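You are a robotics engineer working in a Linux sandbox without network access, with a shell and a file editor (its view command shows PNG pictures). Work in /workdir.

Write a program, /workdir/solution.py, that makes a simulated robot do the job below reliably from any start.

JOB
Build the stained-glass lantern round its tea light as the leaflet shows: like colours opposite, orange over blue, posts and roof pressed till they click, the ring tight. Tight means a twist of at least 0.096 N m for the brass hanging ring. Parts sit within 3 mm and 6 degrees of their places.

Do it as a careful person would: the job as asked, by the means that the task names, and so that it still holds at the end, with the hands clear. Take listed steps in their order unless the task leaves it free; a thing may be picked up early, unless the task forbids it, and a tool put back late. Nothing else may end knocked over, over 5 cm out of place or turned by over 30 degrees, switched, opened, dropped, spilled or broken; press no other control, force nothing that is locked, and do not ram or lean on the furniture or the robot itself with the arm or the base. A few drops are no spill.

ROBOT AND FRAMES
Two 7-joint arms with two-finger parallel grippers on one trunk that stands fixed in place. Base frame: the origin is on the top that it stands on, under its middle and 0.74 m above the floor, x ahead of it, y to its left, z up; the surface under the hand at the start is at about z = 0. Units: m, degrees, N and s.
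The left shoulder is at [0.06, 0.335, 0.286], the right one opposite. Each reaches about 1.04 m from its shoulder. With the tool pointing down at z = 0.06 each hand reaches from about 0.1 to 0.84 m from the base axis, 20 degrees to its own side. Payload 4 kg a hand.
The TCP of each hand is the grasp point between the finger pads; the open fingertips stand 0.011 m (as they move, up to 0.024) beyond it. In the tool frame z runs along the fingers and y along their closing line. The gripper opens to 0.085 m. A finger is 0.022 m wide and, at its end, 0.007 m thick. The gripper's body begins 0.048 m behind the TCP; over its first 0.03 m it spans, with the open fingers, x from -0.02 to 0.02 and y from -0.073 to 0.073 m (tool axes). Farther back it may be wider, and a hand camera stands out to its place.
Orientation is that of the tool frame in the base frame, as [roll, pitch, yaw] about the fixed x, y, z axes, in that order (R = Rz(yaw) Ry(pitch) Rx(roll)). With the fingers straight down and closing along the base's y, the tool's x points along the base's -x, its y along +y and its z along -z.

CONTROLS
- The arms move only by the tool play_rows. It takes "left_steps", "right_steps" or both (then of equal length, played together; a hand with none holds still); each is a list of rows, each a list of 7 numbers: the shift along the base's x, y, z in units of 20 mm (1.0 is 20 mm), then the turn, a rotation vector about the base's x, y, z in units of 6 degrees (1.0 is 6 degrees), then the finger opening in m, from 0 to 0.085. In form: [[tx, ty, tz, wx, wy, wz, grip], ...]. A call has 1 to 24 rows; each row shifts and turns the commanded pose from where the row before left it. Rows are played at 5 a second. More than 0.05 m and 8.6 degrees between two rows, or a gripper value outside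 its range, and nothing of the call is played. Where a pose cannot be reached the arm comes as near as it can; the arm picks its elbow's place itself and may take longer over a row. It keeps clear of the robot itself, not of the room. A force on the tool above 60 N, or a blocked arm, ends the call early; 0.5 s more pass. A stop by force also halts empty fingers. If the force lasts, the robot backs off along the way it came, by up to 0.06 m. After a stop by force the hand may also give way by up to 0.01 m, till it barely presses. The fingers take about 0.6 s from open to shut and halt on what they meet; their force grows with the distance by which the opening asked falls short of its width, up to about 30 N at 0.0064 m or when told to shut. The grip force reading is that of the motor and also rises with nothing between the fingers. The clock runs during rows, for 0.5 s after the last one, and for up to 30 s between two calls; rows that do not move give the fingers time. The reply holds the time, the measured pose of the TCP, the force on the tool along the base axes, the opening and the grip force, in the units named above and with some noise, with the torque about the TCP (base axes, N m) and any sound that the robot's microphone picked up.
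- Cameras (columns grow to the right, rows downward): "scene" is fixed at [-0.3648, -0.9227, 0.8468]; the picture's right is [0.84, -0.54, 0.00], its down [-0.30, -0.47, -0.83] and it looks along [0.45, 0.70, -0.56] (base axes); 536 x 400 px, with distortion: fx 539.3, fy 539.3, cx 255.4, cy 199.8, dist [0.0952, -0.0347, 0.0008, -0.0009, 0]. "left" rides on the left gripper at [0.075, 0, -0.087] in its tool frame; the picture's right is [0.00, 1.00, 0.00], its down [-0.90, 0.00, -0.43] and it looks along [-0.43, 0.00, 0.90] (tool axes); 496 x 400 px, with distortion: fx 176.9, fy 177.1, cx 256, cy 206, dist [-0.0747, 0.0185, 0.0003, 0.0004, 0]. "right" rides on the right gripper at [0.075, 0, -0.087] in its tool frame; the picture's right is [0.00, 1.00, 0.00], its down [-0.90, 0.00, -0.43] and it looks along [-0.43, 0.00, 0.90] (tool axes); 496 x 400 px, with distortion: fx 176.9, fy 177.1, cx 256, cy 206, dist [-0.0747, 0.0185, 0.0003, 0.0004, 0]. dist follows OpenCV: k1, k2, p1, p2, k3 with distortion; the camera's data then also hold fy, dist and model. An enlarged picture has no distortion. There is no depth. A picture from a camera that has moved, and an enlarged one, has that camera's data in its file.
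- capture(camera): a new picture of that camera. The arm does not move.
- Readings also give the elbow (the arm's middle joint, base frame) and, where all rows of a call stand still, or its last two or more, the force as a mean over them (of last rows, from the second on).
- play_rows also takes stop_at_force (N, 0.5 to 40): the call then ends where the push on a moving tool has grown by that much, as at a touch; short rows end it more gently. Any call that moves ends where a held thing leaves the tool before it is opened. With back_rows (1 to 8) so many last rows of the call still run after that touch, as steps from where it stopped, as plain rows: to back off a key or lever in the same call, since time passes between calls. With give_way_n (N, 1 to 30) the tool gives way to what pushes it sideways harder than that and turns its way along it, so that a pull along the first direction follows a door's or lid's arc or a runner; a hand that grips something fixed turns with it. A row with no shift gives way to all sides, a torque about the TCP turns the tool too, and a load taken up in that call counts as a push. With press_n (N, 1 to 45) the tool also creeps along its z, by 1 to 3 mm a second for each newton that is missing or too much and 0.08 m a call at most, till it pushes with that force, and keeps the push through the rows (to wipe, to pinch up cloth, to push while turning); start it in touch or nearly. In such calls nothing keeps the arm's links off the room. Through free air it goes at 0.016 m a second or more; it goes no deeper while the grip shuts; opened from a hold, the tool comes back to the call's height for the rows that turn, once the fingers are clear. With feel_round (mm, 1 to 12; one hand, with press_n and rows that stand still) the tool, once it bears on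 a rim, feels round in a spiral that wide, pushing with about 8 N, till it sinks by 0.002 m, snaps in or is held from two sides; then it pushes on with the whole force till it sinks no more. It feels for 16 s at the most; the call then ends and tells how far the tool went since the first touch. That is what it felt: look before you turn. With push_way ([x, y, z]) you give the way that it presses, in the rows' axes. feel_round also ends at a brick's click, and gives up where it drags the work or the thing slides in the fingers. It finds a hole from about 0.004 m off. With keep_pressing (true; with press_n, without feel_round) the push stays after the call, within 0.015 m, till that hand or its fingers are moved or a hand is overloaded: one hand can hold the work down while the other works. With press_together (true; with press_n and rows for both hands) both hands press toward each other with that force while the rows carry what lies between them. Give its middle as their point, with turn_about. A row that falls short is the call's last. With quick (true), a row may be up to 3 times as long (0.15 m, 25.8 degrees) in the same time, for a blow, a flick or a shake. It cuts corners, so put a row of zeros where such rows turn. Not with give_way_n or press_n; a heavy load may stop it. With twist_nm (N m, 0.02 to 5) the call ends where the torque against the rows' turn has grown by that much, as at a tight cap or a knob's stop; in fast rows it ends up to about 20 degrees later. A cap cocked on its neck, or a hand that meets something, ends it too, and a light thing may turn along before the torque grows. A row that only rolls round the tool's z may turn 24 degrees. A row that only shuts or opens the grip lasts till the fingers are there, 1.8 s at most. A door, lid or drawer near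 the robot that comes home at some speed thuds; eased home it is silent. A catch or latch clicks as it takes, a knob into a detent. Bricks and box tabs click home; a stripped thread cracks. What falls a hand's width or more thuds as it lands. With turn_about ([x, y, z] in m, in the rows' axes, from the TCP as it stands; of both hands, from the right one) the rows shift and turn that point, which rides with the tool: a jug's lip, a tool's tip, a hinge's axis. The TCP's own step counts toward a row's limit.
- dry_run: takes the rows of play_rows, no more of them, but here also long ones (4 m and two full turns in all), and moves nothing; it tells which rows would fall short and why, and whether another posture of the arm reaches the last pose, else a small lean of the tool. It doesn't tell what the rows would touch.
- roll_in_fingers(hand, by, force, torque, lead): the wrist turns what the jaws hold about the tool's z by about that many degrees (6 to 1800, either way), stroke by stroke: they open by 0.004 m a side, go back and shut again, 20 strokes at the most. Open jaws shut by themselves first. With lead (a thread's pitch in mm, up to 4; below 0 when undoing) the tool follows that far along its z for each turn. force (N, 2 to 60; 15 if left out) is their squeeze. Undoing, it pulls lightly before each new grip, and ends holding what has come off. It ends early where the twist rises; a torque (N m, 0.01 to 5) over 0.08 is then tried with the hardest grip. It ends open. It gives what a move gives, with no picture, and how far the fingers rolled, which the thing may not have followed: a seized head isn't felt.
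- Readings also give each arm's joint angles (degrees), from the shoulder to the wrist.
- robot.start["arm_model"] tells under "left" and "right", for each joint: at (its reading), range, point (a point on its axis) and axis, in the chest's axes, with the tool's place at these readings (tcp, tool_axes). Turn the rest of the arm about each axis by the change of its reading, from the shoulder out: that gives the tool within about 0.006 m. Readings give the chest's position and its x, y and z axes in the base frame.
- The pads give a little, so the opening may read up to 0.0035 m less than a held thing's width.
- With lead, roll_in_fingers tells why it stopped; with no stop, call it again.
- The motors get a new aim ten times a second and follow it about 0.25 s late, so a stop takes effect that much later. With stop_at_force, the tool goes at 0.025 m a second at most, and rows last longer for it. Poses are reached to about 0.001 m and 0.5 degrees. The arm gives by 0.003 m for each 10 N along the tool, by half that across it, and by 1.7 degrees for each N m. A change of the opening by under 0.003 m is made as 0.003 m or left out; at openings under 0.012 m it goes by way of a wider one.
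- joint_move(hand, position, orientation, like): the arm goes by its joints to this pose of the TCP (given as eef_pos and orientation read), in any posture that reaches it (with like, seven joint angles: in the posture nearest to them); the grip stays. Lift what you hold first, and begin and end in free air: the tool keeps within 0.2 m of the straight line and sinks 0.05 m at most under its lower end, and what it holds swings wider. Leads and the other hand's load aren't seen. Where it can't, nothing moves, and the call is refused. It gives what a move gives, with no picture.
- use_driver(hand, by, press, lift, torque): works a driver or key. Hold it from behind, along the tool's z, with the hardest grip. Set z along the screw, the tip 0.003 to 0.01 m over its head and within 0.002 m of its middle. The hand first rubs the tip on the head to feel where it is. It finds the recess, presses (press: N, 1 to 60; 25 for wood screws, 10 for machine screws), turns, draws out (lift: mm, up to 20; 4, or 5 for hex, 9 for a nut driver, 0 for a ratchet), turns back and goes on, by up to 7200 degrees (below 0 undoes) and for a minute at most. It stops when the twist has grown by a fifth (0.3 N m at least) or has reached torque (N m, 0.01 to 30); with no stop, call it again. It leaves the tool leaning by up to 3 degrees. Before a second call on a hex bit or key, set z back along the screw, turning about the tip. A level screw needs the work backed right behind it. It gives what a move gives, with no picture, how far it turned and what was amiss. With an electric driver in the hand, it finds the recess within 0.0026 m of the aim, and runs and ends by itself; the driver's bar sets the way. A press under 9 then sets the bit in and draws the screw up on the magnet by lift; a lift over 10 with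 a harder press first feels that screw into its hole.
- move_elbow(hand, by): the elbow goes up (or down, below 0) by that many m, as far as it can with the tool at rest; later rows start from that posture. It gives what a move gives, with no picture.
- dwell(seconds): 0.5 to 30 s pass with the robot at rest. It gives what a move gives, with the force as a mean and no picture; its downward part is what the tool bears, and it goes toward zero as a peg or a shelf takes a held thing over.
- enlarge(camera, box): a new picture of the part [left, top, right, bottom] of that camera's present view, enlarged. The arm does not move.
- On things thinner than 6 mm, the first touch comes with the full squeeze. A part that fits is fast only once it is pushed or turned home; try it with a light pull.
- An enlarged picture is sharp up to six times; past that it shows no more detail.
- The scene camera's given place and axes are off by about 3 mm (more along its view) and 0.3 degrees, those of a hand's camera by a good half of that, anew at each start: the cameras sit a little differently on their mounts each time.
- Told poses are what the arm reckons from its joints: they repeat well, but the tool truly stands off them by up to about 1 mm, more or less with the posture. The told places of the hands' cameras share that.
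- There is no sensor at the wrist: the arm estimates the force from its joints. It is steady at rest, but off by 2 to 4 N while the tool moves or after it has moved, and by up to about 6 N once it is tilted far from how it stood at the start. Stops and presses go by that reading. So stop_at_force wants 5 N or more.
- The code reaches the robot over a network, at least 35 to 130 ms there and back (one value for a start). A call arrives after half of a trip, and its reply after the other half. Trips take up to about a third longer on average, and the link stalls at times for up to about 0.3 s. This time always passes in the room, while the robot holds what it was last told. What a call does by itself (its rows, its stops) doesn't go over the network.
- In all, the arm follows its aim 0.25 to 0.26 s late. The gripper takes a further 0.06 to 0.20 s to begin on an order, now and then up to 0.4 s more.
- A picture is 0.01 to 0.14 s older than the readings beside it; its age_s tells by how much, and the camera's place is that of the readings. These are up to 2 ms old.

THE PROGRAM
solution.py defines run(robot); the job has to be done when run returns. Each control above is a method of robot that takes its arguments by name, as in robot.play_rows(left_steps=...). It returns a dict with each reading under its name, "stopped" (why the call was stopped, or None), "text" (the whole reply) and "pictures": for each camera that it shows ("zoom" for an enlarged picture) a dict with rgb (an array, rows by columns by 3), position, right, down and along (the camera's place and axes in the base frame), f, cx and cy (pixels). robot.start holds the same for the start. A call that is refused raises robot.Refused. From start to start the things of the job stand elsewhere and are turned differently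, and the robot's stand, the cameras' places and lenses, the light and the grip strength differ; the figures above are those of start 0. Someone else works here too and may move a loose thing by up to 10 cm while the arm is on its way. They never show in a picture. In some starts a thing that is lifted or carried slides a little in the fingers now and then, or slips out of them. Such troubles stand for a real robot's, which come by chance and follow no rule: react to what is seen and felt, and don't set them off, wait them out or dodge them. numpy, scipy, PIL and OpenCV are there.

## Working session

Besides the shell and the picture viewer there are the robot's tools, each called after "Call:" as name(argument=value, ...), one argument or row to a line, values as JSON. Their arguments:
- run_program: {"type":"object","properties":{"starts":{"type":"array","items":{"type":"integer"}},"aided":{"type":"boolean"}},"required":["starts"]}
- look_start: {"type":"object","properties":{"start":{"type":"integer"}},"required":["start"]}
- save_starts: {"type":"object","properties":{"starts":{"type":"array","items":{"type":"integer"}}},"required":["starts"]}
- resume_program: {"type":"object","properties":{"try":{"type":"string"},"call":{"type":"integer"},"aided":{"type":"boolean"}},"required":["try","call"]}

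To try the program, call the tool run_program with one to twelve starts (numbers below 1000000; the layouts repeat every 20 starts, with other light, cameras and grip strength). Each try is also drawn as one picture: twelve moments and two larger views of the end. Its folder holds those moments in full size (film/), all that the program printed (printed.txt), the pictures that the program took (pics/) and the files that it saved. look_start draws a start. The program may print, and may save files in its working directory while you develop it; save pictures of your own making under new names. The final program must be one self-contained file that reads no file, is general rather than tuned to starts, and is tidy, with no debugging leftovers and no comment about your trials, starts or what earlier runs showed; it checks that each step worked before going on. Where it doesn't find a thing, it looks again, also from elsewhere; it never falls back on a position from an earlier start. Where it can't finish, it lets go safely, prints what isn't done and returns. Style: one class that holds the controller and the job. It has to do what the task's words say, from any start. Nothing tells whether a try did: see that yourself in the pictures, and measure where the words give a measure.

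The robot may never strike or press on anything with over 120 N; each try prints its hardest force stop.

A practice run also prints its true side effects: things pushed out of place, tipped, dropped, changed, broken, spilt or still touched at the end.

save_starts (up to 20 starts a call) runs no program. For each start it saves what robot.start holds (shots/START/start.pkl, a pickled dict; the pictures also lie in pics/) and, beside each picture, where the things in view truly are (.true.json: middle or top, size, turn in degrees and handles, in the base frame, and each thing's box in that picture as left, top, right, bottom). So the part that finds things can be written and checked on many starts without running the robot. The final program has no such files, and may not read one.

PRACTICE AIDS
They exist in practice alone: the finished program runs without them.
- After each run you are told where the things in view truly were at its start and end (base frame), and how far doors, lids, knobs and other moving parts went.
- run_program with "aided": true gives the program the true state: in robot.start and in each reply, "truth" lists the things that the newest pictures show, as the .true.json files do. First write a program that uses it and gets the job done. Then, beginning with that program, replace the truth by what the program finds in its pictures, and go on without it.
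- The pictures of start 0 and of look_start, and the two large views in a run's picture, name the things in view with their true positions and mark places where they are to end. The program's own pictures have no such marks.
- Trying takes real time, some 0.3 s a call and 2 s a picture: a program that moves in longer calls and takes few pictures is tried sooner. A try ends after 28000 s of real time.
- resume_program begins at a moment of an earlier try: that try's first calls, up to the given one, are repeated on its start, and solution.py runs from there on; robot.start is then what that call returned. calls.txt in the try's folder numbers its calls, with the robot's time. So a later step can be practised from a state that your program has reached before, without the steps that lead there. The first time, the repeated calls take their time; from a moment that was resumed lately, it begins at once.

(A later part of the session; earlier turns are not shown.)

```bash
cd /workdir; sed -n 1,470p src/main.py
```

```text
"""Builds the stained-glass lantern round its tea light.

Lengths are in mm and angles in degrees. A pose is (origin, axes). A part's origin is the middle
of its foot, with x along the part and away from the hand's camera; the lantern's origin is the
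middle of its base's top.
"""
from collections import namedtuple
from contextlib import suppress
from itertools import combinations, product

import cv2
import numpy as np
from scipy.optimize import differential_evolution
from scipy.spatial.transform import Rotation

UP = np.array([0.0, 0.0, 1.0])
ALONG, ACROSS, HEIGHT, ROLL, TILT, YAW = range(6)


# ---------------------------------------------------------------- geometry

def spin(axis, degrees):
    return Rotation.from_euler(axis, degrees, degrees=True).as_matrix()


def upright(x, y, z, yaw=0.0):
    return np.array([x, y, z], float), spin('z', yaw)


def pointing_down(yaw, pitch):
    return spin('z', yaw) @ np.diag([-1.0, 1.0, -1.0]) @ spin('y', pitch)


def compose(outer, inner):
    return outer[0] + outer[1] @ inner[0], outer[1] @ inner[1]


def inverse(pose):
    return -pose[0] @ pose[1], pose[1].T


def moved(pose, change):
    """The pose shifted and turned in its own frame."""
    return compose(pose, (change[:3], Rotation.from_rotvec(np.radians(change[3:])).as_matrix()))


def difference(start, end):
    """The shift and the rotation vector that lead from one pose to the other."""
    return end[0] - start[0], np.degrees(Rotation.from_matrix(end[1] @ start[1].T).as_rotvec())


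def raised(pose, by):
    return pose[0] + by * UP, pose[1]


def backed(tool, by):
    """The tool's pose drawn back along its fingers."""
    return tool[0] - by * tool[1][:, 2], tool[1]


def turned(pose, degrees):
    return pose[0], spin('z', degrees) @ pose[1]


def at_height(pose, z):
    return raised(pose, z - pose[0][2])


def distance(a, b):
    return np.linalg.norm(a[0][:2] - b[0][:2])


def heading(pose):
    return np.degrees(np.arctan2(pose[1][1, 0], pose[1][0, 0]))


def unit(vector):
    return vector / (np.linalg.norm(vector) + 1e-9)


def wrap(degrees, period):
    return (degrees + period / 2) % period - period / 2


# ---------------------------------------------------------------- outlines: arrays of short straight pieces

def lines(*ends):
    pieces = []
    for a, b in np.array(ends, float):
        count = int(np.clip(np.linalg.norm(b - a) / 2, 3, 10))
        stops = a + np.linspace(0.12, 0.88, count + 1)[:, None] * (b - a)
        pieces += zip(stops[:-1], stops[1:])
    return np.array(pieces)


def oblong(length, width, z):
    corners = [(i * length / 2, j * width / 2, z) for i, j in ((1, 1), (-1, 1), (-1, -1), (1, -1))]
    return lines(*zip(corners, corners[1:] + corners[:1]))


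def arc(radius, z, start=0, end=360, count=36):
    angles = np.radians(np.linspace(start, end, count + 1))
    stops = np.stack([radius * np.cos(angles), radius * np.sin(angles), np.full_like(angles, z)], 1)
    return np.stack([stops[:-1], stops[1:]], 1)


def joined(*outlines):
    return np.concatenate(outlines)


def mirrored(edges):
    return joined(edges, edges * [1, -1, 1])


def repeated(edges, times):
    return joined(*(edges @ spin('z', 360 * i / times).T for i in range(times)))


def pane_ends(height):
    return lines(*(((x, -1.55, height), (x, 1.55, height)) for x in (-38, 38)))


def pane_edges(height):
    """The top of a pane, with its short ends counted twice."""
    return joined(*2 * [pane_ends(height)], mirrored(lines(((-38, 1.55, height), (38, 1.55, height)))))


def boxes(*blocks):
    """The edges of blocks given as (half sizes, middle), and for each piece the way out of its block."""
    pieces, outward = [], []
    for half, middle in blocks:
        for a, b in combinations(np.array(list(product((-1, 1), repeat=3))), 2):
            if (a != b).sum() == 1:
                count = int(np.ceil(np.linalg.norm((a - b) * half) / 10))
                stops = np.linspace(a, b, count + 1) * half + middle
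                pieces += zip(stops[:-1], stops[1:])
                outward += [(a + b) / 2] * count
    return np.array(pieces), np.array(outward)


# ---------------------------------------------------------------- pictures

def develop(picture, camera):
    """A picture with its camera and the maps that the searches work on."""
    rgb = picture['rgb'].astype(np.float32)
    log = np.log(cv2.GaussianBlur(rgb, (0, 0), 0.8) + 8)
    grey = rgb.mean(2)
    planes = np.dstack([grey, rgb[..., 0] - rgb[..., 1], rgb[..., 2] - rgb[..., 1]])
    planes = cv2.GaussianBlur(planes, (0, 0), 0.8)
    level = cv2.GaussianBlur(grey, (0, 0), 5) + 15
    gu, gv = (cv2.Sobel(planes, cv2.CV_32F, *way) / (8 * level[..., None]) for way in ((1, 0), (0, 1)))
    return {'camera': camera, 'f': picture['f'], 'centre': np.array([picture['cx'], picture['cy']]),
            'tint': np.dstack([log[..., 0] - log[..., 1], log[..., 2] - log[..., 1], log.mean(2)]),
            'planes': planes, 'slopes': np.dstack([(gu * gu).sum(2), (gu * gv).sum(2), (gv * gv).sum(2)])}


def project(view, points):
    local = (points - view['camera'][0]) @ view['camera'][1]
    return view['centre'] + view['f'] * local[..., :2] / local[..., 2:]


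def on_level(view, pixels, z):
    eye, axes = view['camera']
    rays = (pixels - view['centre']) / view['f'] @ axes.T[:2] + axes.T[2]
    return eye + rays * (z - eye[2]) / rays[..., 2:]


def sample(image, pixels):
    """The image at the nearest pixels; zero outside it."""
    u, v = np.rint(pixels[..., 0]).astype(int), np.rint(pixels[..., 1]).astype(int)
    inside = (u >= 0) & (u < image.shape[1]) & (v >= 0) & (v < image.shape[0])
    return image[v * inside, u * inside] * inside[..., None]


def support(view, pixels, normals):
    """From -1 to 1: how clearly the picture has an edge at these pixels that faces these ways."""
    s = sample(view['slopes'], pixels)
    nu, nv = normals[..., 0], normals[..., 1]
    across = np.maximum(s[..., 0] * nu * nu + 2 * s[..., 1] * nu * nv + s[..., 2] * nv * nv, 0)
    a, b = np.sqrt(across), np.sqrt(np.maximum(s[..., 0] + s[..., 2] - across, 0))
    return (a - b) / (a + b + 0.03)


def drawn(view, edges, pose):
    """Middles, normals and halves of an outline's pieces in the picture."""
    ends = project(view, pose[0] + edges @ pose[1].T)
    halves = (ends[:, 1] - ends[:, 0]) / 2
    normals = halves[:, ::-1] * [1, -1] / (np.linalg.norm(halves, axis=1, keepdims=True) + 1e-9)
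    return ends.mean(1), normals, halves


def rates(view, edges, pose, ways):
    """How the pieces move in the picture with each way in which the pose may change."""
    here = drawn(view, edges, pose)[0]
    return np.stack([(drawn(view, edges, moved(pose, np.eye(6)[w] * 1e-3))[0] - here) / 1e-3 for w in ways], -1)


def search(view, edges, pose, spans):
    """The pose within the spans at which the picture best supports the outline."""
    speed = dict(zip(spans, np.linalg.norm(rates(view, edges, pose, spans), axis=1).max(0)))
    grids = {w: np.linspace(-span, span, 2 * int(np.ceil(span * speed[w] / 1.6)) + 1) for w, span in spans.items()}
    slides = [w for w in spans if w < ROLL]
    shifts = np.stack(np.meshgrid(*(grids[w] for w in slides)), -1).reshape(-1, len(slides))
    remoteness = ((shifts / [spans[w] for w in slides]) ** 2).sum(1)
    turning = max(ROLL, *spans)
    best = (-np.inf, pose)
    for angle in grids.get(turning, [0.0]):
        trial = moved(pose, np.eye(6)[turning] * angle)
        middles, normals, _ = drawn(view, edges, trial)
        pixels = middles + np.einsum('nkw,gw->gnk', rates(view, edges, trial, slides), shifts)
        score = support(view, pixels, normals).mean(1) - 0.02 * (remoteness + (angle / spans.get(turning, 1)) ** 2)
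        if score.max() > best[0]:
            best = (score.max(), moved(trial, shifts[score.argmax()] @ np.eye(6)[slides]))
    return best[1]


def settle(view, edges, pose, spans):
    """Draws the outline onto the picture's edges to a fraction of a pixel; gives the pose and its support."""
    steps = np.arange(-3.5, 3.6, 0.5)
    done = np.zeros(len(spans))
    stiffness = np.diag([(0.5 / span) ** 2 for span in spans.values()])
    for width in (2.0, 1.5, 1.2, 1.2):
        middles, normals, halves = drawn(view, edges, pose)
        grid = middles[:, None] + steps[:, None] * normals[:, None]
        profile = sum(cv2.remap(view['planes'], (grid + t * halves[:, None]).astype(np.float32), None,
                                cv2.INTER_LINEAR, borderMode=cv2.BORDER_REPLICATE) for t in (-0.7, 0, 0.7))
        slope = np.linalg.norm(profile[:, 2:] - profile[:, :-2], axis=2)
        peak = np.clip((slope * np.exp(-(steps[1:-1] / width) ** 2 / 4)).argmax(1), 1, slope.shape[1] - 2)
        a, b, c = (slope[np.arange(len(peak)), peak + i] for i in (-1, 0, 1))
        miss = steps[1:-1][peak] + 0.5 * np.clip((c - a) / np.maximum(2 * (2 * b - a - c), 1e-6), -2, 2)
        trust = np.maximum(support(view, middles + miss[:, None] * normals, normals), 0) ** 2
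        gain = np.einsum('nkw,nk->nw', rates(view, edges, pose, spans), normals)
        step = np.zeros(len(spans))
        for _ in range(4):
            weight = trust / (1 + ((miss - gain @ step) / (0.5 * width)) ** 2)
            step = np.linalg.solve(gain.T @ (gain * weight[:, None]) + stiffness,
                                   gain.T @ (weight * miss) - stiffness @ done)
        done += step
        pose = moved(pose, step @ np.eye(6)[list(spans)])
    return pose, support(view, *drawn(view, edges, pose)[:2]).mean()


def fit(view, edges, pose, spans):
    return settle(view, edges, search(view, edges, pose, spans), spans)


def coloured(view, colour):
    """Where the picture has this colour; its tints count from that of the wood."""
    red, blue, light = np.moveaxis(view['tint'], 2, 0)
    return {'wood': (abs(red - 0.04) < 0.14) & (abs(blue) < 0.13),
            'copper': (red > 0.17) & (blue < -0.03) & (blue > -1.3 * red),
            'yellow': (blue < -0.25) & (blue < -1.2 * red) & (red > -0.05),
            'red': (red > 0.05) & (red + 0.7 * np.maximum(blue, 0) > 0.42) & (blue > -0.3 * red),
            'green': (red < -0.35) & (blue < 0.1),
            'blue': (blue > 0.45) & (blue - red > 0.8),
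            'white': (light > 0.15) & (blue - red > 0.15),
            'grey': (light < -0.35) & (blue > 0.05) & (0.15 < blue - red) & (blue - red < 0.8)}[colour]


def masked(view, colour, hidden):
    """One where the picture has this colour, but not over the hull of the hidden points."""
    mask = coloured(view, colour).astype(np.uint8)
    if hidden is not None:
        cv2.fillConvexPoly(mask, cv2.convexHull(project(view, hidden).astype(np.int32)), 0)
    return cv2.morphologyEx(mask, cv2.MORPH_CLOSE, np.ones((3, 3)))


def patches(view, mask):
    """The rims of those patches of the mask that lie on wood."""
    wood = coloured(view, 'wood')
    for rim in cv2.findContours(mask, cv2.RETR_EXTERNAL, cv2.CHAIN_APPROX_NONE)[0]:
        if len(rim) > 25:
            around = cv2.drawContours(np.zeros_like(mask), [rim], 0, 1, 16) > mask
            if wood[around].mean() > 0.3:
                yield rim[:, 0]


def likeness(views, body, places, axes, gap):
    """For many poses of a body: how far its silhouettes have edges, with its colour inside them and not outside."""
    pieces, outward = body
    points = joined(pieces[:, 0], pieces[:, 1], pieces.mean(1) - gap * outward, pieces.mean(1) + gap * outward)
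    points = places[:, None] + points @ axes.transpose(0, 2, 1)
    total = 0
    for view in views:
        a, b, inner, outer = np.split(project(view, points), 4, 1)
        length = np.linalg.norm(b - a, axis=2) + 1e-9
        on_silhouette = np.sign(np.einsum('ni,nij->nj', view['camera'][0] - places, axes)) @ outward.T == 0
        score = (support(view, (a + b) / 2, (b - a)[..., ::-1] * [1, -1] / length[..., None])
                 + (sample(view['mask'], inner) - 0.6 * sample(view['mask'], outer))[..., 0])
        total = total + np.average(score, 1, length * on_silhouette + 1e-9)
    return total / len(views)


def blurred(view, by):
    """The view with its edges and its mask spread out by about so many mm."""
    sigma = by * view['f'] / view['camera'][0][2]
    return {**view, 'slopes': cv2.GaussianBlur(view['slopes'], (0, 0), sigma),
            'mask': cv2.GaussianBlur(view['mask'].astype(np.float32), (0, 0), sigma)[..., None]}


def match(views, body, seeds, chance):
    """The pose of a body's middle that suits the masked views best, however it lies, and its likeness.

    Random poses at the seeds climb by ever smaller steps while the worst of them drop out."""
    half = np.abs(body[0]).max((0, 1))
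    reach = np.sqrt(half @ half - half ** 2)

    def varied(places, axes, changes):
        return places + changes[:, :3] * [1, 1, 2], axes @ Rotation.from_rotvec(changes[:, 3:] / reach).as_matrix()

    places, axes = seeds, Rotation.from_quat(chance.normal(size=(len(seeds), 4))).as_matrix()
    for count, step in ((300, 2.5), (120, 1.8), (40, 1.2), (15, 0.7)):
        soft = [blurred(view, step) for view in views]
        scores = likeness(soft, body, places, axes, 1 + step)
        best = np.argsort(-scores)[:count]
        places, axes, scores = places[best], axes[best], scores[best]
        for _ in range(50):
            new_places, new_axes = varied(places, axes, chance.normal(0, step, (len(places), 6)))
            new_scores = likeness(soft, body, new_places, new_axes, 1 + step)
            won = new_scores > scores
            places[won], axes[won], scores[won] = new_places[won], new_axes[won], new_scores[won]
    place, axes = places[scores.argmax()], axes[scores.argmax()]
    soft = [blurred(view, 0.4) for view in views]
    polish = differential_evolution(lambda changes: -likeness(soft, body, *varied(place, axes, changes.T), 1.2),
                                    [(-4, 4)] * 6, x0=np.zeros(6), maxiter=60, tol=0, seed=0, polish=False,
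                                    updating='deferred', vectorized=True)
    place, axes = varied(place, axes, polish.x[None])
    return (place[0], axes[0]), -polish.fun


# ---------------------------------------------------------------- the kit

PITCH = 42
BASE_HEIGHT = 14
POST_TOP = 104
ROOF_SEAT = 98.4
NUT_HEIGHT = 12
CORNERS = [(PITCH, PITCH), (PITCH, -PITCH), (-PITCH, PITCH), (-PITCH, -PITCH)]

SOCKET = oblong(8.9, 8.9, 0)
CROSS = repeated(mirrored(lines(((7.9, 2.17, 0), (7.9, 7.9, 0)), ((7.9, 2.17, 0), (3.3, 2.17, 0)),
                                ((3.3, 0, 0), (3.3, 2.17, 0)))), 4)
BASE_EDGES = joined(oblong(106, 106, 0), *(SOCKET + (x, y, 0) for x, y in CORNERS))
POST_TOPS = joined(*(CROSS + (x, y, POST_TOP) for x, y in CORNERS))
NEAR_POST_TOPS = POST_TOPS[POST_TOPS[:, 0, 0] < 0]
POST_EDGES = joined(CROSS + (0, 0, 112), mirrored(lines(
    ((-7.9, 7.9, 8), (-7.9, 7.9, 112)), ((-7.9, 2.17, 8), (-7.9, 2.17, 112)), ((-7.9, 2.17, 8), (-7.9, 7.9, 8)))))
BAR_EDGES = repeated(mirrored(lines(((0, 3.52, 10), (32, 3.52, 10)), ((32.9, 1.47, 6), (38.3, 1.47, 6)),
                                    *2 * [((38.3, 0, 6), (38.3, 1.47, 6)), ((32.9, 2.1, 10), (32.9, 3.4, 10))])), 2)
ROOF_EDGES = joined(oblong(112, 112, 7.7), arc(12.9, 53.7, count=30), arc(3.2, 62, count=12))
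LOOP_EDGES = mirrored(arc(12.5, 2.05, 10, 190, 14) @ spin('x', 90).T + (0, 0, 26.5))
RING_EDGES = joined(LOOP_EDGES, mirrored(joined(arc(10.4, NUT_HEIGHT, 25, 160, 10), arc(10.4, 0, 115, 160, 4))))
PAD_OPENING = 30
PAD_EDGES = mirrored(lines(((-6, 14.9, 23.6), (7, 14.9, 23.6)), ((11, 21.6, 21), (11, 21.6, -11)),
                           ((10.2, 15.4, 22.1), (10.2, 21.3, 22.1)), ((11, 16.6, 19), (11, 16.6, -12)),
                           ((11, 16.4, -13.15), (11, 21.4, -13.15))))

POST_BODY = boxes(((7.9, 7.9, 52), (0, 0, 4)), ((4, 4, 4), (0, 0, -52)))
BAR_BODY = boxes(((32.9, 3.6, 5), 0), *(((2.6, 1.5, 1), (x, 0, 0)) for x in (-35.5, 35.5)))

# colour, length, width, level: its patch seen from above, and how high over its foot that lies;
# period: the turn after which it looks the same; rest: its foot above the board; top: its height;
# tips: where the fingertips take it (along, up); pitch: the hand's lean; opening, held: the gap before and on it;
# entry, seat: its foot above the base as it enters its place and as it comes to rest there;
# body: its shape round its middle, for parts that don't stay upright when they fall.
Part = namedtuple('Part', 'name colour length width level period rest top edges tips pitch opening held '
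                          'entry seat body', defaults=[None])
BASE = Part('base', 'copper', (95, 130), (95, 125), 0, 90, BASE_HEIGHT, 0, BASE_EDGES, (45, 0), 18, 30, 0, 0, 0)
TEA_LIGHT = Part('tea light', 'white', (28, 44), (28, 44), 15, 0, 0, 16, arc(17.35, 15), (0, 7), 0, 55, 38, 5, 0)
POST = Part('post', 'copper', (12, 170), (12, 50), 112, 90, 2, 112, POST_EDGES, (-5, 70), 18, 32, 16,
            0, -7, POST_BODY)
BLUE = Part('blue pane', 'blue', (65, 100), (2, 42), 38, 180, 0, 60, pane_edges(60), (-5, 30), 10.5, 16, 3,
            104, 0, boxes(((38, 1.5, 30), 0)))
GREEN = BLUE._replace(name='green pane', colour='green')
BAR = Part('glazing bar', 'grey', (55, 88), (3, 18), 6, 180, 8, 10, BAR_EDGES, (-4, -1.5), 20.5, 18, 7.3,
           100, 56, BAR_BODY)
RED = Part('red pane', 'red', (62, 100), (2, 30), 26, 180, 0, 40, pane_edges(40), (-5.5, 15), 20, 16, 3,
           104, 62, boxes(((38, 1.5, 20), 0)))
ORANGE = RED._replace(name='orange pane', colour='yellow')
PANES = BLUE, GREEN, RED, ORANGE
RACKED = *PANES, BAR
ROOF = Part('roof', 'copper', (100, 140), (95, 130), 8, 90, 0, 62, ROOF_EDGES, (0, 38), 0, 45, 26, 104, 99.5)
RING = Part('ring', 'yellow', (20, 45), (16, 32), 14, 180, 0, 41, RING_EDGES, (0, 5), 0, 45, 21, 160.3, 158.7)
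LOOP = RING._replace(tips=(0, NUT_HEIGHT + 3), opening=14)

# The leaflet's steps: each part with its place on the base and whether it lies across the base's x.
FAR_AND_NEAR = [(PITCH, 0, True), (-PITCH, 0, True)]
LEFT_AND_RIGHT = [(0, -PITCH, False), (0, PITCH, False)]
STEPS = [(part, *place) for part, places in (
    (TEA_LIGHT, [(0, 0, False)]), (POST, [(x, y, False) for x, y in CORNERS]),
    (BLUE, FAR_AND_NEAR), (GREEN, LEFT_AND_RIGHT), (BAR, FAR_AND_NEAR + LEFT_AND_RIGHT),
    (ORANGE, FAR_AND_NEAR), (RED, LEFT_AND_RIGHT), (ROOF, [(0, 0, False)]), (RING, [(0, 0, True)])) for place in places]

HOVER = 22
NUDGES = [(0, 0), (0.7, 0), (-0.7, 0), (0, 0.7), (0, -0.7)]
CLEAR = 0.3
END_SPANS = {ALONG: 4, HEIGHT: 8}
THREAD_PITCH = 1.0
RING_STEP = 45
RING_LEAD = 25


def screwed(pose, degrees):
    """The pose turned clockwise and lowered as the ring's thread would lower it."""
    return raised(turned(pose, -degrees), -THREAD_PITCH * degrees / 360)


# ---------------------------------------------------------------- the hands

SIDES = {'left': 1, 'right': -1}
FINGERTIPS = 24
WRIST = 310
SHOULDER = np.array([60, 335, 286])
HAND_HULL = boxes(((20, 73, 15), (0, 0, -63)), ((40, 40, 70), (0, 0, -150)), ((20, 25, 15), (75, 0, -90)))[0][:, 0]
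VIEWPOINTS = [(330, 220, 400), (270, 150, 420), (300, 330, 420), (350, 110, 440)]
HANDOVER = np.array([330.0, 0, 220])

# middle: the point between the pads; proper: whether the other hand can then take the part as from its rack.
Grasp = namedtuple('Grasp', 'cost hand middle axes width proper')


def within_reach(pose):
    return 30 < pose[0][0] < 450 and abs(pose[0][1]) < 530


def distinct(spots, apart):
    """Of spots given as (cost, pose): the poses within reach, the cheapest first, none of them twice."""
    poses = [pose for _, pose in sorted(spots, key=lambda spot: spot[0]) if within_reach(pose)]
    return [pose for i, pose in enumerate(poses) if all(distance(pose, other) > apart for other in poses[:i])]


def finger_reach(opening):
    """How far the fingertips stand beyond the TCP."""
    return FINGERTIPS - 56.9 + np.sqrt(57.2 ** 2 - (opening / 2 - 5.8) ** 2)


def wrist_turn(hand, axes):
    """How far a hand with these axes is turned anticlockwise from the middle of its wrist's range."""
    return wrap(heading((0, axes)) + 180 - 100 * SIDES[hand], 360)


def grip_on(part, rise=0):
    """The tool's pose in the frame of a part that it holds as planned, or so far over that."""
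    axes = pointing_down(0, part.pitch)
    return np.array([part.tips[0], 0, part.tips[1] + rise]) - FINGERTIPS * axes[:, 2], axes


def wrong_glass(view, part, pose):
    """Whether the pane with this pose is of another colour than the one wanted."""
    pixels = drawn(view, part.edges * [0.9, 0, 1], pose)[0]
    shares = {pane.colour: sample(coloured(view, pane.colour)[..., None], pixels).mean() for pane in PANES}
    return part in PANES and shares[part.colour] < max(shares.values())


def headroom(part):
    """How far over its grip the hand stands while it has a close look at a part."""
    return 70 if part is BASE else part.top - part.tips[1] + 15


def depth(part):
    """How far a part can slide down between the fingers before it falls."""
    return NUT_HEIGHT - part.tips[1] if part is RING else part.top - part.tips[1]


def hover(part):
    """How high over other things a part is carried, so that it clears them however far it has slid."""
    return max(HOVER, depth(part) + 3)


def side_height(part):
```

```bash
cd /workdir; sed -n 470,880p src/main.py
```

```text
def side_height(part):
    """How high over its foot a part is taken from the side."""
    return 25 if part is POST else part.top / 2


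def grasps(part, pose):
    """Ways to take a fallen part, whose middle has this pose, between the jaws."""
    middle, frame = pose
    half = np.abs(part.body[0]).max((0, 1))
    if np.median(half) < 10:
        length = frame[:, half.argmax()]
        up = unit(UP - length[2] * length)
        frame = np.array([np.cross(up, length), up, length] if part is POST else [length, up, np.cross(length, up)]).T
    for axis, flip in product(np.flatnonzero((half < 40) & (abs(frame[2]) < 0.72)), (1, -1)):
        closing = flip * frame[:, axis]
        down = unit(closing[2] * closing - UP)
        plumb = np.array([np.cross(closing, down), closing, down]).T
        square = np.degrees(np.arctan(frame[:, 1] @ plumb[:, 0] / (frame[:, 1] @ down))) if axis != 1 else 0
        offsets = [np.zeros(3)] + [side * 0.55 * half[i] * np.eye(3)[i]
                                   for i in range(3) if i != axis and half[i] > 15 for side in (1, -1)]
        rolls = (0, -15, 15) if half[axis] < 10 else (0,)
        for offset, lean, roll in product(offsets, (square, *range(-45, 46, 15)), rolls):
            axes = plumb @ spin('y', lean) @ spin('x', roll)
            inward = frame.T @ axes[:, 2]
            if axes[2, 2] > -0.68 or abs(inward) @ half + inward @ offset > 50:
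                continue
            proper = (axis == 0 and lean == square and not roll and axes[:, 0] @ frame[:, 2] * (part is POST) >= 0
                      and abs(offset[2] + part.top / 2 - side_height(part)) < 2)
            cost = (np.degrees(np.arccos(-axes[2, 2])) / 30 + abs(closing[2]) * 3 + abs(lean - square) / 40
                    + abs(roll) / 15 + np.linalg.norm(offset) / 40 - (frame @ offset)[2] / 12 - 1.5 * proper)
            place = middle + frame @ offset
            for hand, side in SIDES.items():
                stretch = np.linalg.norm(place - (WRIST + 12) * axes[:, 2] - SHOULDER * [1, side, 1])
                turn = abs(wrist_turn(hand, axes))
                if 262 < stretch < 680 and turn < 145:
                    yield Grasp(cost + max(stretch - 520, 0) / 100 + turn / 400, hand, place, axes,
                                2 * half[axis], proper)


def alike(grasp, other):
    """Whether two grasps put the fingers in nearly the same places."""
    return (np.linalg.norm(grasp.middle - other.middle) < 8
            and abs(np.diag(grasp.axes.T @ other.axes)).sum() > 2.8)


class LanternBuilder:
    def __init__(self, robot):
        self.robot = robot
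        self.reading = robot.start
        self.aim = {hand: self.tool(hand) for hand in SIDES}
        self.grip = {hand: PAD_OPENING for hand in SIDES}
        self.lens = {hand: robot.start['pictures'][hand] for hand in SIDES}
        self.mount = {}
        for hand, lens in self.lens.items():
            camera = 1000 * np.array(lens['position']), np.array([lens[k] for k in ('right', 'down', 'along')]).T
            self.mount[hand] = compose(inverse(self.tool(hand)), camera)
        self.hand = None
        self.part = self.hold = self.clarity = self.ends = None
        self.lantern = None
        self.board = 15.0
        self.ceiling = POST_TOP + 55.0
        self.surveys, self.spots, self.wood = [], {}, {}
        self.chance = np.random.default_rng(0)
        self.clicks = self.catches = 0
        self.done = 0

    # ------------------------------------------------------------ readings and moves

    def call(self, control, **arguments):
        """Calls a control, keeps its readings and counts the catches that snap in or pop out."""
        reply = getattr(self.robot, control)(**arguments)
        heard = str(reply.get('heard'))
        self.clicks += heard.count('snap') - heard.count('pop')
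        self.reading = {**self.reading, **reply}
        return reply

    def tool(self, hand=None):
        hand = hand or self.hand
        return 1000 * np.array(self.reading[hand + '_eef_pos']), spin('xyz', self.reading[hand + '_orientation'])

    def load(self):
        """Where the held part is."""
        return compose(self.tool(), inverse(self.hold))

    def gap(self):
        return 1000 * self.reading[self.hand + '_opening']

    def holding(self):
        return self.grip[self.hand] == 0 and self.gap() > 1.5

    def lost(self):
        """Whether the part that should be in the hand is not."""
        return bool(self.part) and abs(self.gap() - self.part.held) > 2.0

    def rows_to(self, goal, step, turn):
        shift, twist = difference(self.aim[self.hand], goal)
        count = int(max(1, np.ceil(np.linalg.norm(shift) / step), np.ceil(np.linalg.norm(twist) / turn)))
        self.aim[self.hand] = goal
        return [[*map(float, shift / count / 20), *map(float, twist / count / 6), self.grip[self.hand] / 1000]] * count

    def move(self, *goals, step=40.0, turn=8.0, trim=0.6, **options):
        """Takes the tool through the poses; False if it was stopped. It stays put once it has lost its part.

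        The share `trim` of what it then misses is made up in the next move: for free air only."""
        if self.lost():
            return False
        way = unit(goals[-1][0] - self.aim[self.hand][0])
        rows = [row for goal in goals for row in self.rows_to(goal, step, turn)]
        for first in range(0, len(rows), 24):
            if self.call('play_rows', **{self.hand + '_steps': rows[first:first + 24]}, **options)['stopped']:
                on_the_way = goals[-1][0] + (self.tool()[0] - goals[-1][0]) @ way * way, goals[-1][1]
                self.aim[self.hand] = on_the_way if 'stop_at_force' in options else self.tool()
                return False
        shift, twist = difference(goals[-1], self.tool())
        if trim and np.linalg.norm(shift) > 3:
            trim = 1.0
        self.aim[self.hand] = (goals[-1][0] + trim * shift,
                               Rotation.from_rotvec(np.radians(trim * twist)).as_matrix() @ goals[-1][1])
        return True

    def set_grip(self, opening):
        self.grip[self.hand] = opening
        self.move(self.aim[self.hand], trim=0)

    def fly(self, goal):
        """Goes up, across above the kit and down again; False if it didn't get there."""
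        start = self.aim[self.hand]
        below = self.hold[0][2] + hover(self.part) - HOVER if self.part else FINGERTIPS
        level = max(goal[0][2], self.ceiling + below)
        turn = wrist_turn(self.hand, goal[1]) - wrist_turn(self.hand, start[1])
        way = [at_height(start, level)] * 2 * int(start[0][2] < level - 10)
        way += [turned(at_height(start, level), turn / 2)] * int(abs(turn) > 150) + [at_height(goal, level)] * 2
        way = way * int(distance(start, goal) > 15) + [goal] * 2
        return self.move(*way) and np.linalg.norm(self.tool()[0] - goal[0]) < 10

    def wound_up(self):
        """Whether the upper arm has tipped over backwards, a posture that soon runs into the joints' ends."""
        return self.reading[self.hand + '_joint angles'][1] < 0

    def park(self):
        """Takes the hand aside, and there brings a wound-up arm back to its first posture."""
        hand = self.hand
        aside = np.array([360.0, 320 * SIDES[hand], 310]), pointing_down(0, 0)
        if (not self.fly(aside) or self.wound_up()) and not self.lost():
            with suppress(self.robot.Refused):
                self.call('move_elbow', hand=hand, by=0.2)
                self.call('joint_move', hand=hand, position=(aside[0] / 1000).tolist(),
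                          orientation=Rotation.from_matrix(aside[1]).as_euler('xyz', degrees=True).tolist(),
                          like=self.robot.start[hand + '_joint angles'])
                self.aim[hand] = self.tool()

    def travel(self, goal):
        """Flies to the goal, by way of the parking place if the arm's posture is a poor one."""
        if self.fly(goal) and (self.holding() or not self.wound_up()):
            return
        self.park()
        if not self.fly(goal) and not self.lost():
            raise RuntimeError(f'the {self.hand} hand was held up on its way')

    def use(self, hand):
        """Makes this the working hand, with the other one out of its way."""
        if self.hand not in (hand, None):
            self.park()
        self.hand = hand

    def press(self, limit):
        """Pushes straight down, harder and harder, till a catch is heard or the limit is reached, and eases off."""
        clicks = self.clicks
        for _ in range(14):
            self.move(raised(self.aim[self.hand], -1.3), trim=0)
            if self.clicks != clicks or self.reading[self.hand + '_wrist_force'][2] > limit:
                break
        self.ease_off()

    def ease_off(self):
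        self.move(at_height(self.aim[self.hand], self.tool()[0][2]), trim=0)

    def prod(self, spot, limit):
        """Presses on a spot with the shut fingertips; gives the height at which they came to rest."""
        self.grip[self.hand] = 0
        touch = spot[0] + FINGERTIPS * UP, pointing_down(heading(spot), 0)
        self.travel(raised(touch, 8))
        self.move(raised(touch, -3), step=2, trim=0, stop_at_force=8)
        self.press(limit)
        height = self.aim[self.hand][0][2] - FINGERTIPS
        self.move(raised(touch, 10), trim=0)
        return height

    # ------------------------------------------------------------ seeing

    def picture(self, box):
        """An enlarged picture. A hand's first one is of the whole bench, so its middling tint is the wood's."""
        picture = self.call('enlarge', camera=self.hand, box=[int(edge) for edge in box])['pictures']['zoom']
        view = develop(picture, compose(self.tool(), self.mount[self.hand]))
        if self.hand not in self.wood:
            self.wood[self.hand] = np.median(view['tint'][:len(view['tint']) * 2 // 3], (0, 1))
        return {**view, 'tint': view['tint'] - self.wood[self.hand]}

    def close_up(self, edges, pose, slack):
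        """A picture of where an outline should be, with some room round it."""
        lens = self.lens[self.hand]
        size = np.array(lens['rgb'].shape[1::-1])
        whole = {'camera': compose(self.tool(), self.mount[self.hand]), 'f': lens['f'],
                 'centre': np.array([lens['cx'], lens['cy']])}
        pixels = joined(*(drawn(whole, edges + (i * slack, i * slack, 0), pose)[0] for i in (-1, 1)))
        low, high = np.clip([pixels.min(0), pixels.max(0)], 0, size)
        half = (size - 1) / 2 * np.clip(((high - low) / size).max(), 1 / 6, 1)
        middle = np.clip((low + high) / 2, half, size - 1 - half)
        return self.picture([*(middle - half), *(middle + half)])

    def measure(self, edges, pose, spans):
        """Takes a close picture of where an outline should be and fits it; None if it isn't there."""
        found, clarity = fit(self.close_up(edges, pose, spans[ACROSS] + 6), edges, pose, spans)
        return found if clarity > CLEAR else None

    def camera_at(self, place, axes):
        return place - axes @ self.mount[self.hand][0], axes

    def shift_camera(self, by):
        self.mount[self.hand] = self.mount[self.hand][0] + by, self.mount[self.hand][1]

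    def calibrate(self):
        """Corrects the camera's place on its mount by where it sees the finger pads."""
        for _ in range(3):
            seen = self.measure(PAD_EDGES, self.tool(), {ALONG: 4, ACROSS: 4, HEIGHT: 6})
            if seen:
                self.shift_camera(-compose(inverse(self.tool()), seen)[0])
                return
            self.travel(raised(self.aim[self.hand], 30))
        raise RuntimeError(f'the {self.hand} camera does not show the fingers')

    def feel_base(self, guess):
        """Measures the base and touches it; the height felt settles how far the camera is from the pads."""
        base = self.inspect(BASE, guess)
        if not base:
            raise RuntimeError(f'the {self.hand} camera does not show the base')
        to_pads = PAD_EDGES.mean((0, 1)) - self.mount[self.hand][0]
        way = self.tool()[1] @ to_pads
        share = (self.prod(compose(base, upright(38, 0, 0)), 8) - base[0][2]) / way[2]
        self.shift_camera(share * to_pads)
        return base[0] + share * way, base[1]

    def both_hands(self):
        """Makes each hand the working one in turn."""
        for hand in sorted(SIDES, key=lambda name: name != self.hand):
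            self.use(hand)
            yield hand

    def survey(self, x, y, z):
        """Each hand takes a picture of its half of the bench."""
        first = not self.surveys
        self.surveys = []
        self.spots = {part.name: self.spots[part.name] for part in RACKED if part.name in self.spots}
        for hand in self.both_hands():
            self.grip[hand] = PAD_OPENING
            self.travel(self.camera_at(np.array([x, y * SIDES[hand], z], float), pointing_down(0, 25)))
            lens = self.lens[hand]
            self.surveys.append(self.picture(np.tile([lens['cx'], lens['cy']], 2)
                                             + lens['f'] * np.array([-0.85, -0.82, 0.85, 0.54])))
            if first:
                self.calibrate()

    def lantern_hull(self):
        if not self.lantern:
            return None
        top = POST_TOP + 5 if self.catches else 0
        box = [(1.4 * x, 1.4 * y, z) for x, y in CORNERS for z in (-BASE_HEIGHT, top)]
        return self.lantern[0] + box @ self.lantern[1].T

    def blobs(self, part, z):
        """The rims, laid on this level, of the survey's patches in the part's colour, each with its view."""
        for view in self.surveys:
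            for rim in patches(view, masked(view, part.colour, self.lantern_hull())):
                yield view, on_level(view, rim, z)[:, :2].astype(np.float32)

    def likely_spots(self, part):
        """Rough poses of what looks like this part in the survey, the least slanted sights first."""
        foot = self.board + part.rest
        spots = []
        for view, rim in self.blobs(part, foot + part.level):
            middle, sides, angle = cv2.minAreaRect(rim)
            if not (part.length[0] < max(sides) < part.length[1] and part.width[0] < min(sides) < part.width[1]):
                continue
            poses = [upright(*middle, foot, angle + 90 * (sides[1] > sides[0]))]
            if part is POST:
                poses = [upright(*point, foot, heading(self.lantern)) for point in rim[::12]
                         if np.linalg.norm(point - self.lantern[0][:2]) > 95]
            if part.colour == 'copper':
                fits = [fit(view, part.edges, pose, {ALONG: 9, ACROSS: 9}) for pose in poses]
                poses = [pose for pose, clarity in fits if clarity > CLEAR]
            spots += [(distance(pose, view['camera']), pose) for pose in poses]
        return distinct(spots, 25)

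    def inspect(self, part, pose, clear=CLEAR):
        """Brings the hand down over a part in two stages and measures it at each; None if it isn't there."""
        self.grip[self.hand] = part.opening
        easy = 20 * SIDES[self.hand]
        slim = np.abs(part.edges[..., :2]).max() < 15
        for slack, turn in ((12, part.period / 2 if slim else 6), (4, 8 if slim else 2)):
            yaw = easy + wrap(heading(pose) - easy, part.period) if part.period else 0
            pose = compose(pose, upright(0, 0, 0, yaw - heading(pose)))
            low = compose(pose, grip_on(part, headroom(part)))
            if slack > 4:
                self.travel(compose(pose, grip_on(part, max(self.ceiling - pose[0][2] - part.tips[1],
                                                            headroom(part) + 10))))
            elif not self.move(low, low, step=5, stop_at_force=12):
                return None
            spans = {ALONG: slack, ACROSS: slack, HEIGHT: slack / 2 * (part is BASE), YAW: turn * bool(part.period)}
            view = self.close_up(part.edges, pose, slack + 6)
            pose, clarity = fit(view, part.edges, pose, {way: span for way, span in spans.items() if span})
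            if clarity < clear or wrong_glass(view, part, pose):
                return None
        return pose

    def use_nearer(self, pose):
        self.use('left' if pose[0][1] > (self.lantern[0][1] if self.lantern else 0) else 'right')

    def find(self, part):
        """Leaves a hand just over such a part and gives its pose; None if the survey shows none that stands."""
        if part.name not in self.spots:
            self.spots[part.name] = self.likely_spots(part)
        while self.spots[part.name]:
            spot = self.spots[part.name].pop(0)
            self.use_nearer(spot)
            pose = self.inspect(part, spot)
            if pose:
                return pose
        return None

    def fallen_spots(self, part):
        """Where the survey shows patches that may be such a part, however it lies; those of the best size first."""
        level = self.board + 15
        face = 4 * np.sort(np.abs(part.body[0]).max((0, 1)))[1:].prod()
        spots = [(abs(np.log(cv2.contourArea(rim) / face + 1e-3)), upright(*cv2.minAreaRect(rim)[0], level))
                 for _, rim in self.blobs(part, level)]
        return distinct([spot for spot in spots if spot[0] < 2.4], 50)[:3]

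    def find_fallen(self, part, spot):
        """The pose of the middle of such a part near the spot, from three close views; None if there is none."""
        self.use_nearer(spot)
        self.grip[self.hand] = 85
        views, seeds = [], []
        for ahead, aside in ((10, 75), (70, 0), (10, -75)):
            place = np.array([np.clip(spot[0][0] + ahead, 190 + ahead, 340), spot[0][1] + aside, self.board + 265])
            self.travel(self.camera_at(place, pointing_down(0, 10)))
            view = self.close_up(oblong(170, 200, 0), spot, 0)
            views.append({**view, 'mask': masked(view, part.colour, self.lantern_hull())})
            pixels = np.argwhere(views[-1]['mask'])[:, ::-1]
            pixels = pixels[np.linalg.norm(on_level(view, pixels, spot[0][2]) - spot[0], axis=1) < 75]
            if len(pixels):
                heights = self.chance.uniform(self.board - 15, self.board + 55, (5000, 1))
                seeds.append(on_level(view, self.chance.choice(pixels, 5000), heights))
        if not seeds:
            return None
        pose, score = match(views, part.body, joined(*seeds), self.chance)
        return pose if score > (1.15 if part is POST else 0.9) else None

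    def clear_spot(self):
        """The plainest stretch of wood in the survey that is handy for both arms and apart from the lantern."""
        places = np.array([(x, y, self.board) for x in range(290, 351, 6) for y in range(-220, 221, 10)])
        places = places[np.linalg.norm(places - self.lantern[0], axis=1) > 175]
        disc = joined(*(arc(radius, 0)[:, 0] for radius in range(8, 57, 4)))
        plain = [coloured(view, 'wood') & (view['slopes'][..., ::2].sum(2) < 0.025 ** 2) for view in self.surveys]
        shares = [sample(mask[..., None], project(view, places[:, None] + disc)).mean((1, 2))
                  for view, mask in zip(self.surveys, plain)]
        return places[(np.max(shares, 0) - abs(places[:, 1]) / 1e4).argmax()]

    def check_hold(self):
        """Measures where the part sits between the fingers, at the height that it is thought to have."""
        part, load = self.part, self.load()
        view = self.close_up(part.edges, load, 9)
        seen, self.clarity = fit(view, part.edges, load, {ALONG: 4, ACROSS: 1.5})
        if self.clarity > CLEAR:
            self.hold = compose(inverse(seen), self.tool())
        if part in PANES:
            self.ends = compose(inverse(self.tool()), settle(view, pane_ends(part.top), self.load(), END_SPANS)[0])

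    def pane_unmoved(self):
        """Whether both ends of the held pane are seen where they were when it was gripped.

        The camera sees the pane edge-on, so it can tell that it has slid but not how it now lies."""
        ends, before = pane_ends(self.part.top), compose(self.tool(), self.ends)
        view = self.close_up(self.part.edges, self.load(), 9)
        clarity = support(view, *drawn(view, ends, before)[:2]).reshape(2, -1).mean(1).min()
        return clarity > 0.07 and np.linalg.norm(settle(view, ends, before, END_SPANS)[0][0] - before[0]) < 0.6

    def check_slide(self):
        """Whether it is known how the part sits in the fingers; allows for a slide or swivel that can be measured."""
        part, load = self.part, self.load()
        if part in PANES:
            return self.pane_unmoved()
        view = self.close_up(part.edges, load, 12)
        seen, clarity = fit(view, part.edges, load, {ACROSS: 1.5})
        swivel = {YAW: 20} if part in (ROOF, RING) else {}
        slides = [fit(view, part.edges, raised(load, -by), {ACROSS: 1.5, HEIGHT: 6, **swivel})
                  for by in np.arange(5, depth(part), 10)]
        slid, slid_clarity = max(slides, key=lambda found: found[1])
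        shift, twist = difference(load, slid)
        if (shift[2] < -1.2 or abs(twist[2]) > 1.5) and slid_clarity > clarity + 0.06:
            seen, clarity = slid, slid_clarity
            if part is BAR:
                seen, clarity = settle(view, part.edges, slid, {ALONG: 2, ACROSS: 1.5, HEIGHT: 4, TILT: 8})
        if clarity > CLEAR:
            self.hold = compose(inverse(seen), self.tool())
        return clarity > max(CLEAR, 0.6 * self.clarity)

    def sight(self, x, y, yaw, rise):
        """With the camera straight over the part's place, measures the lantern there; False if it isn't seen."""
        part = self.part
        mark, spans = POST_TOPS, {ALONG: 4, ACROSS: 4, YAW: 1.5}
        if part is TEA_LIGHT:
```

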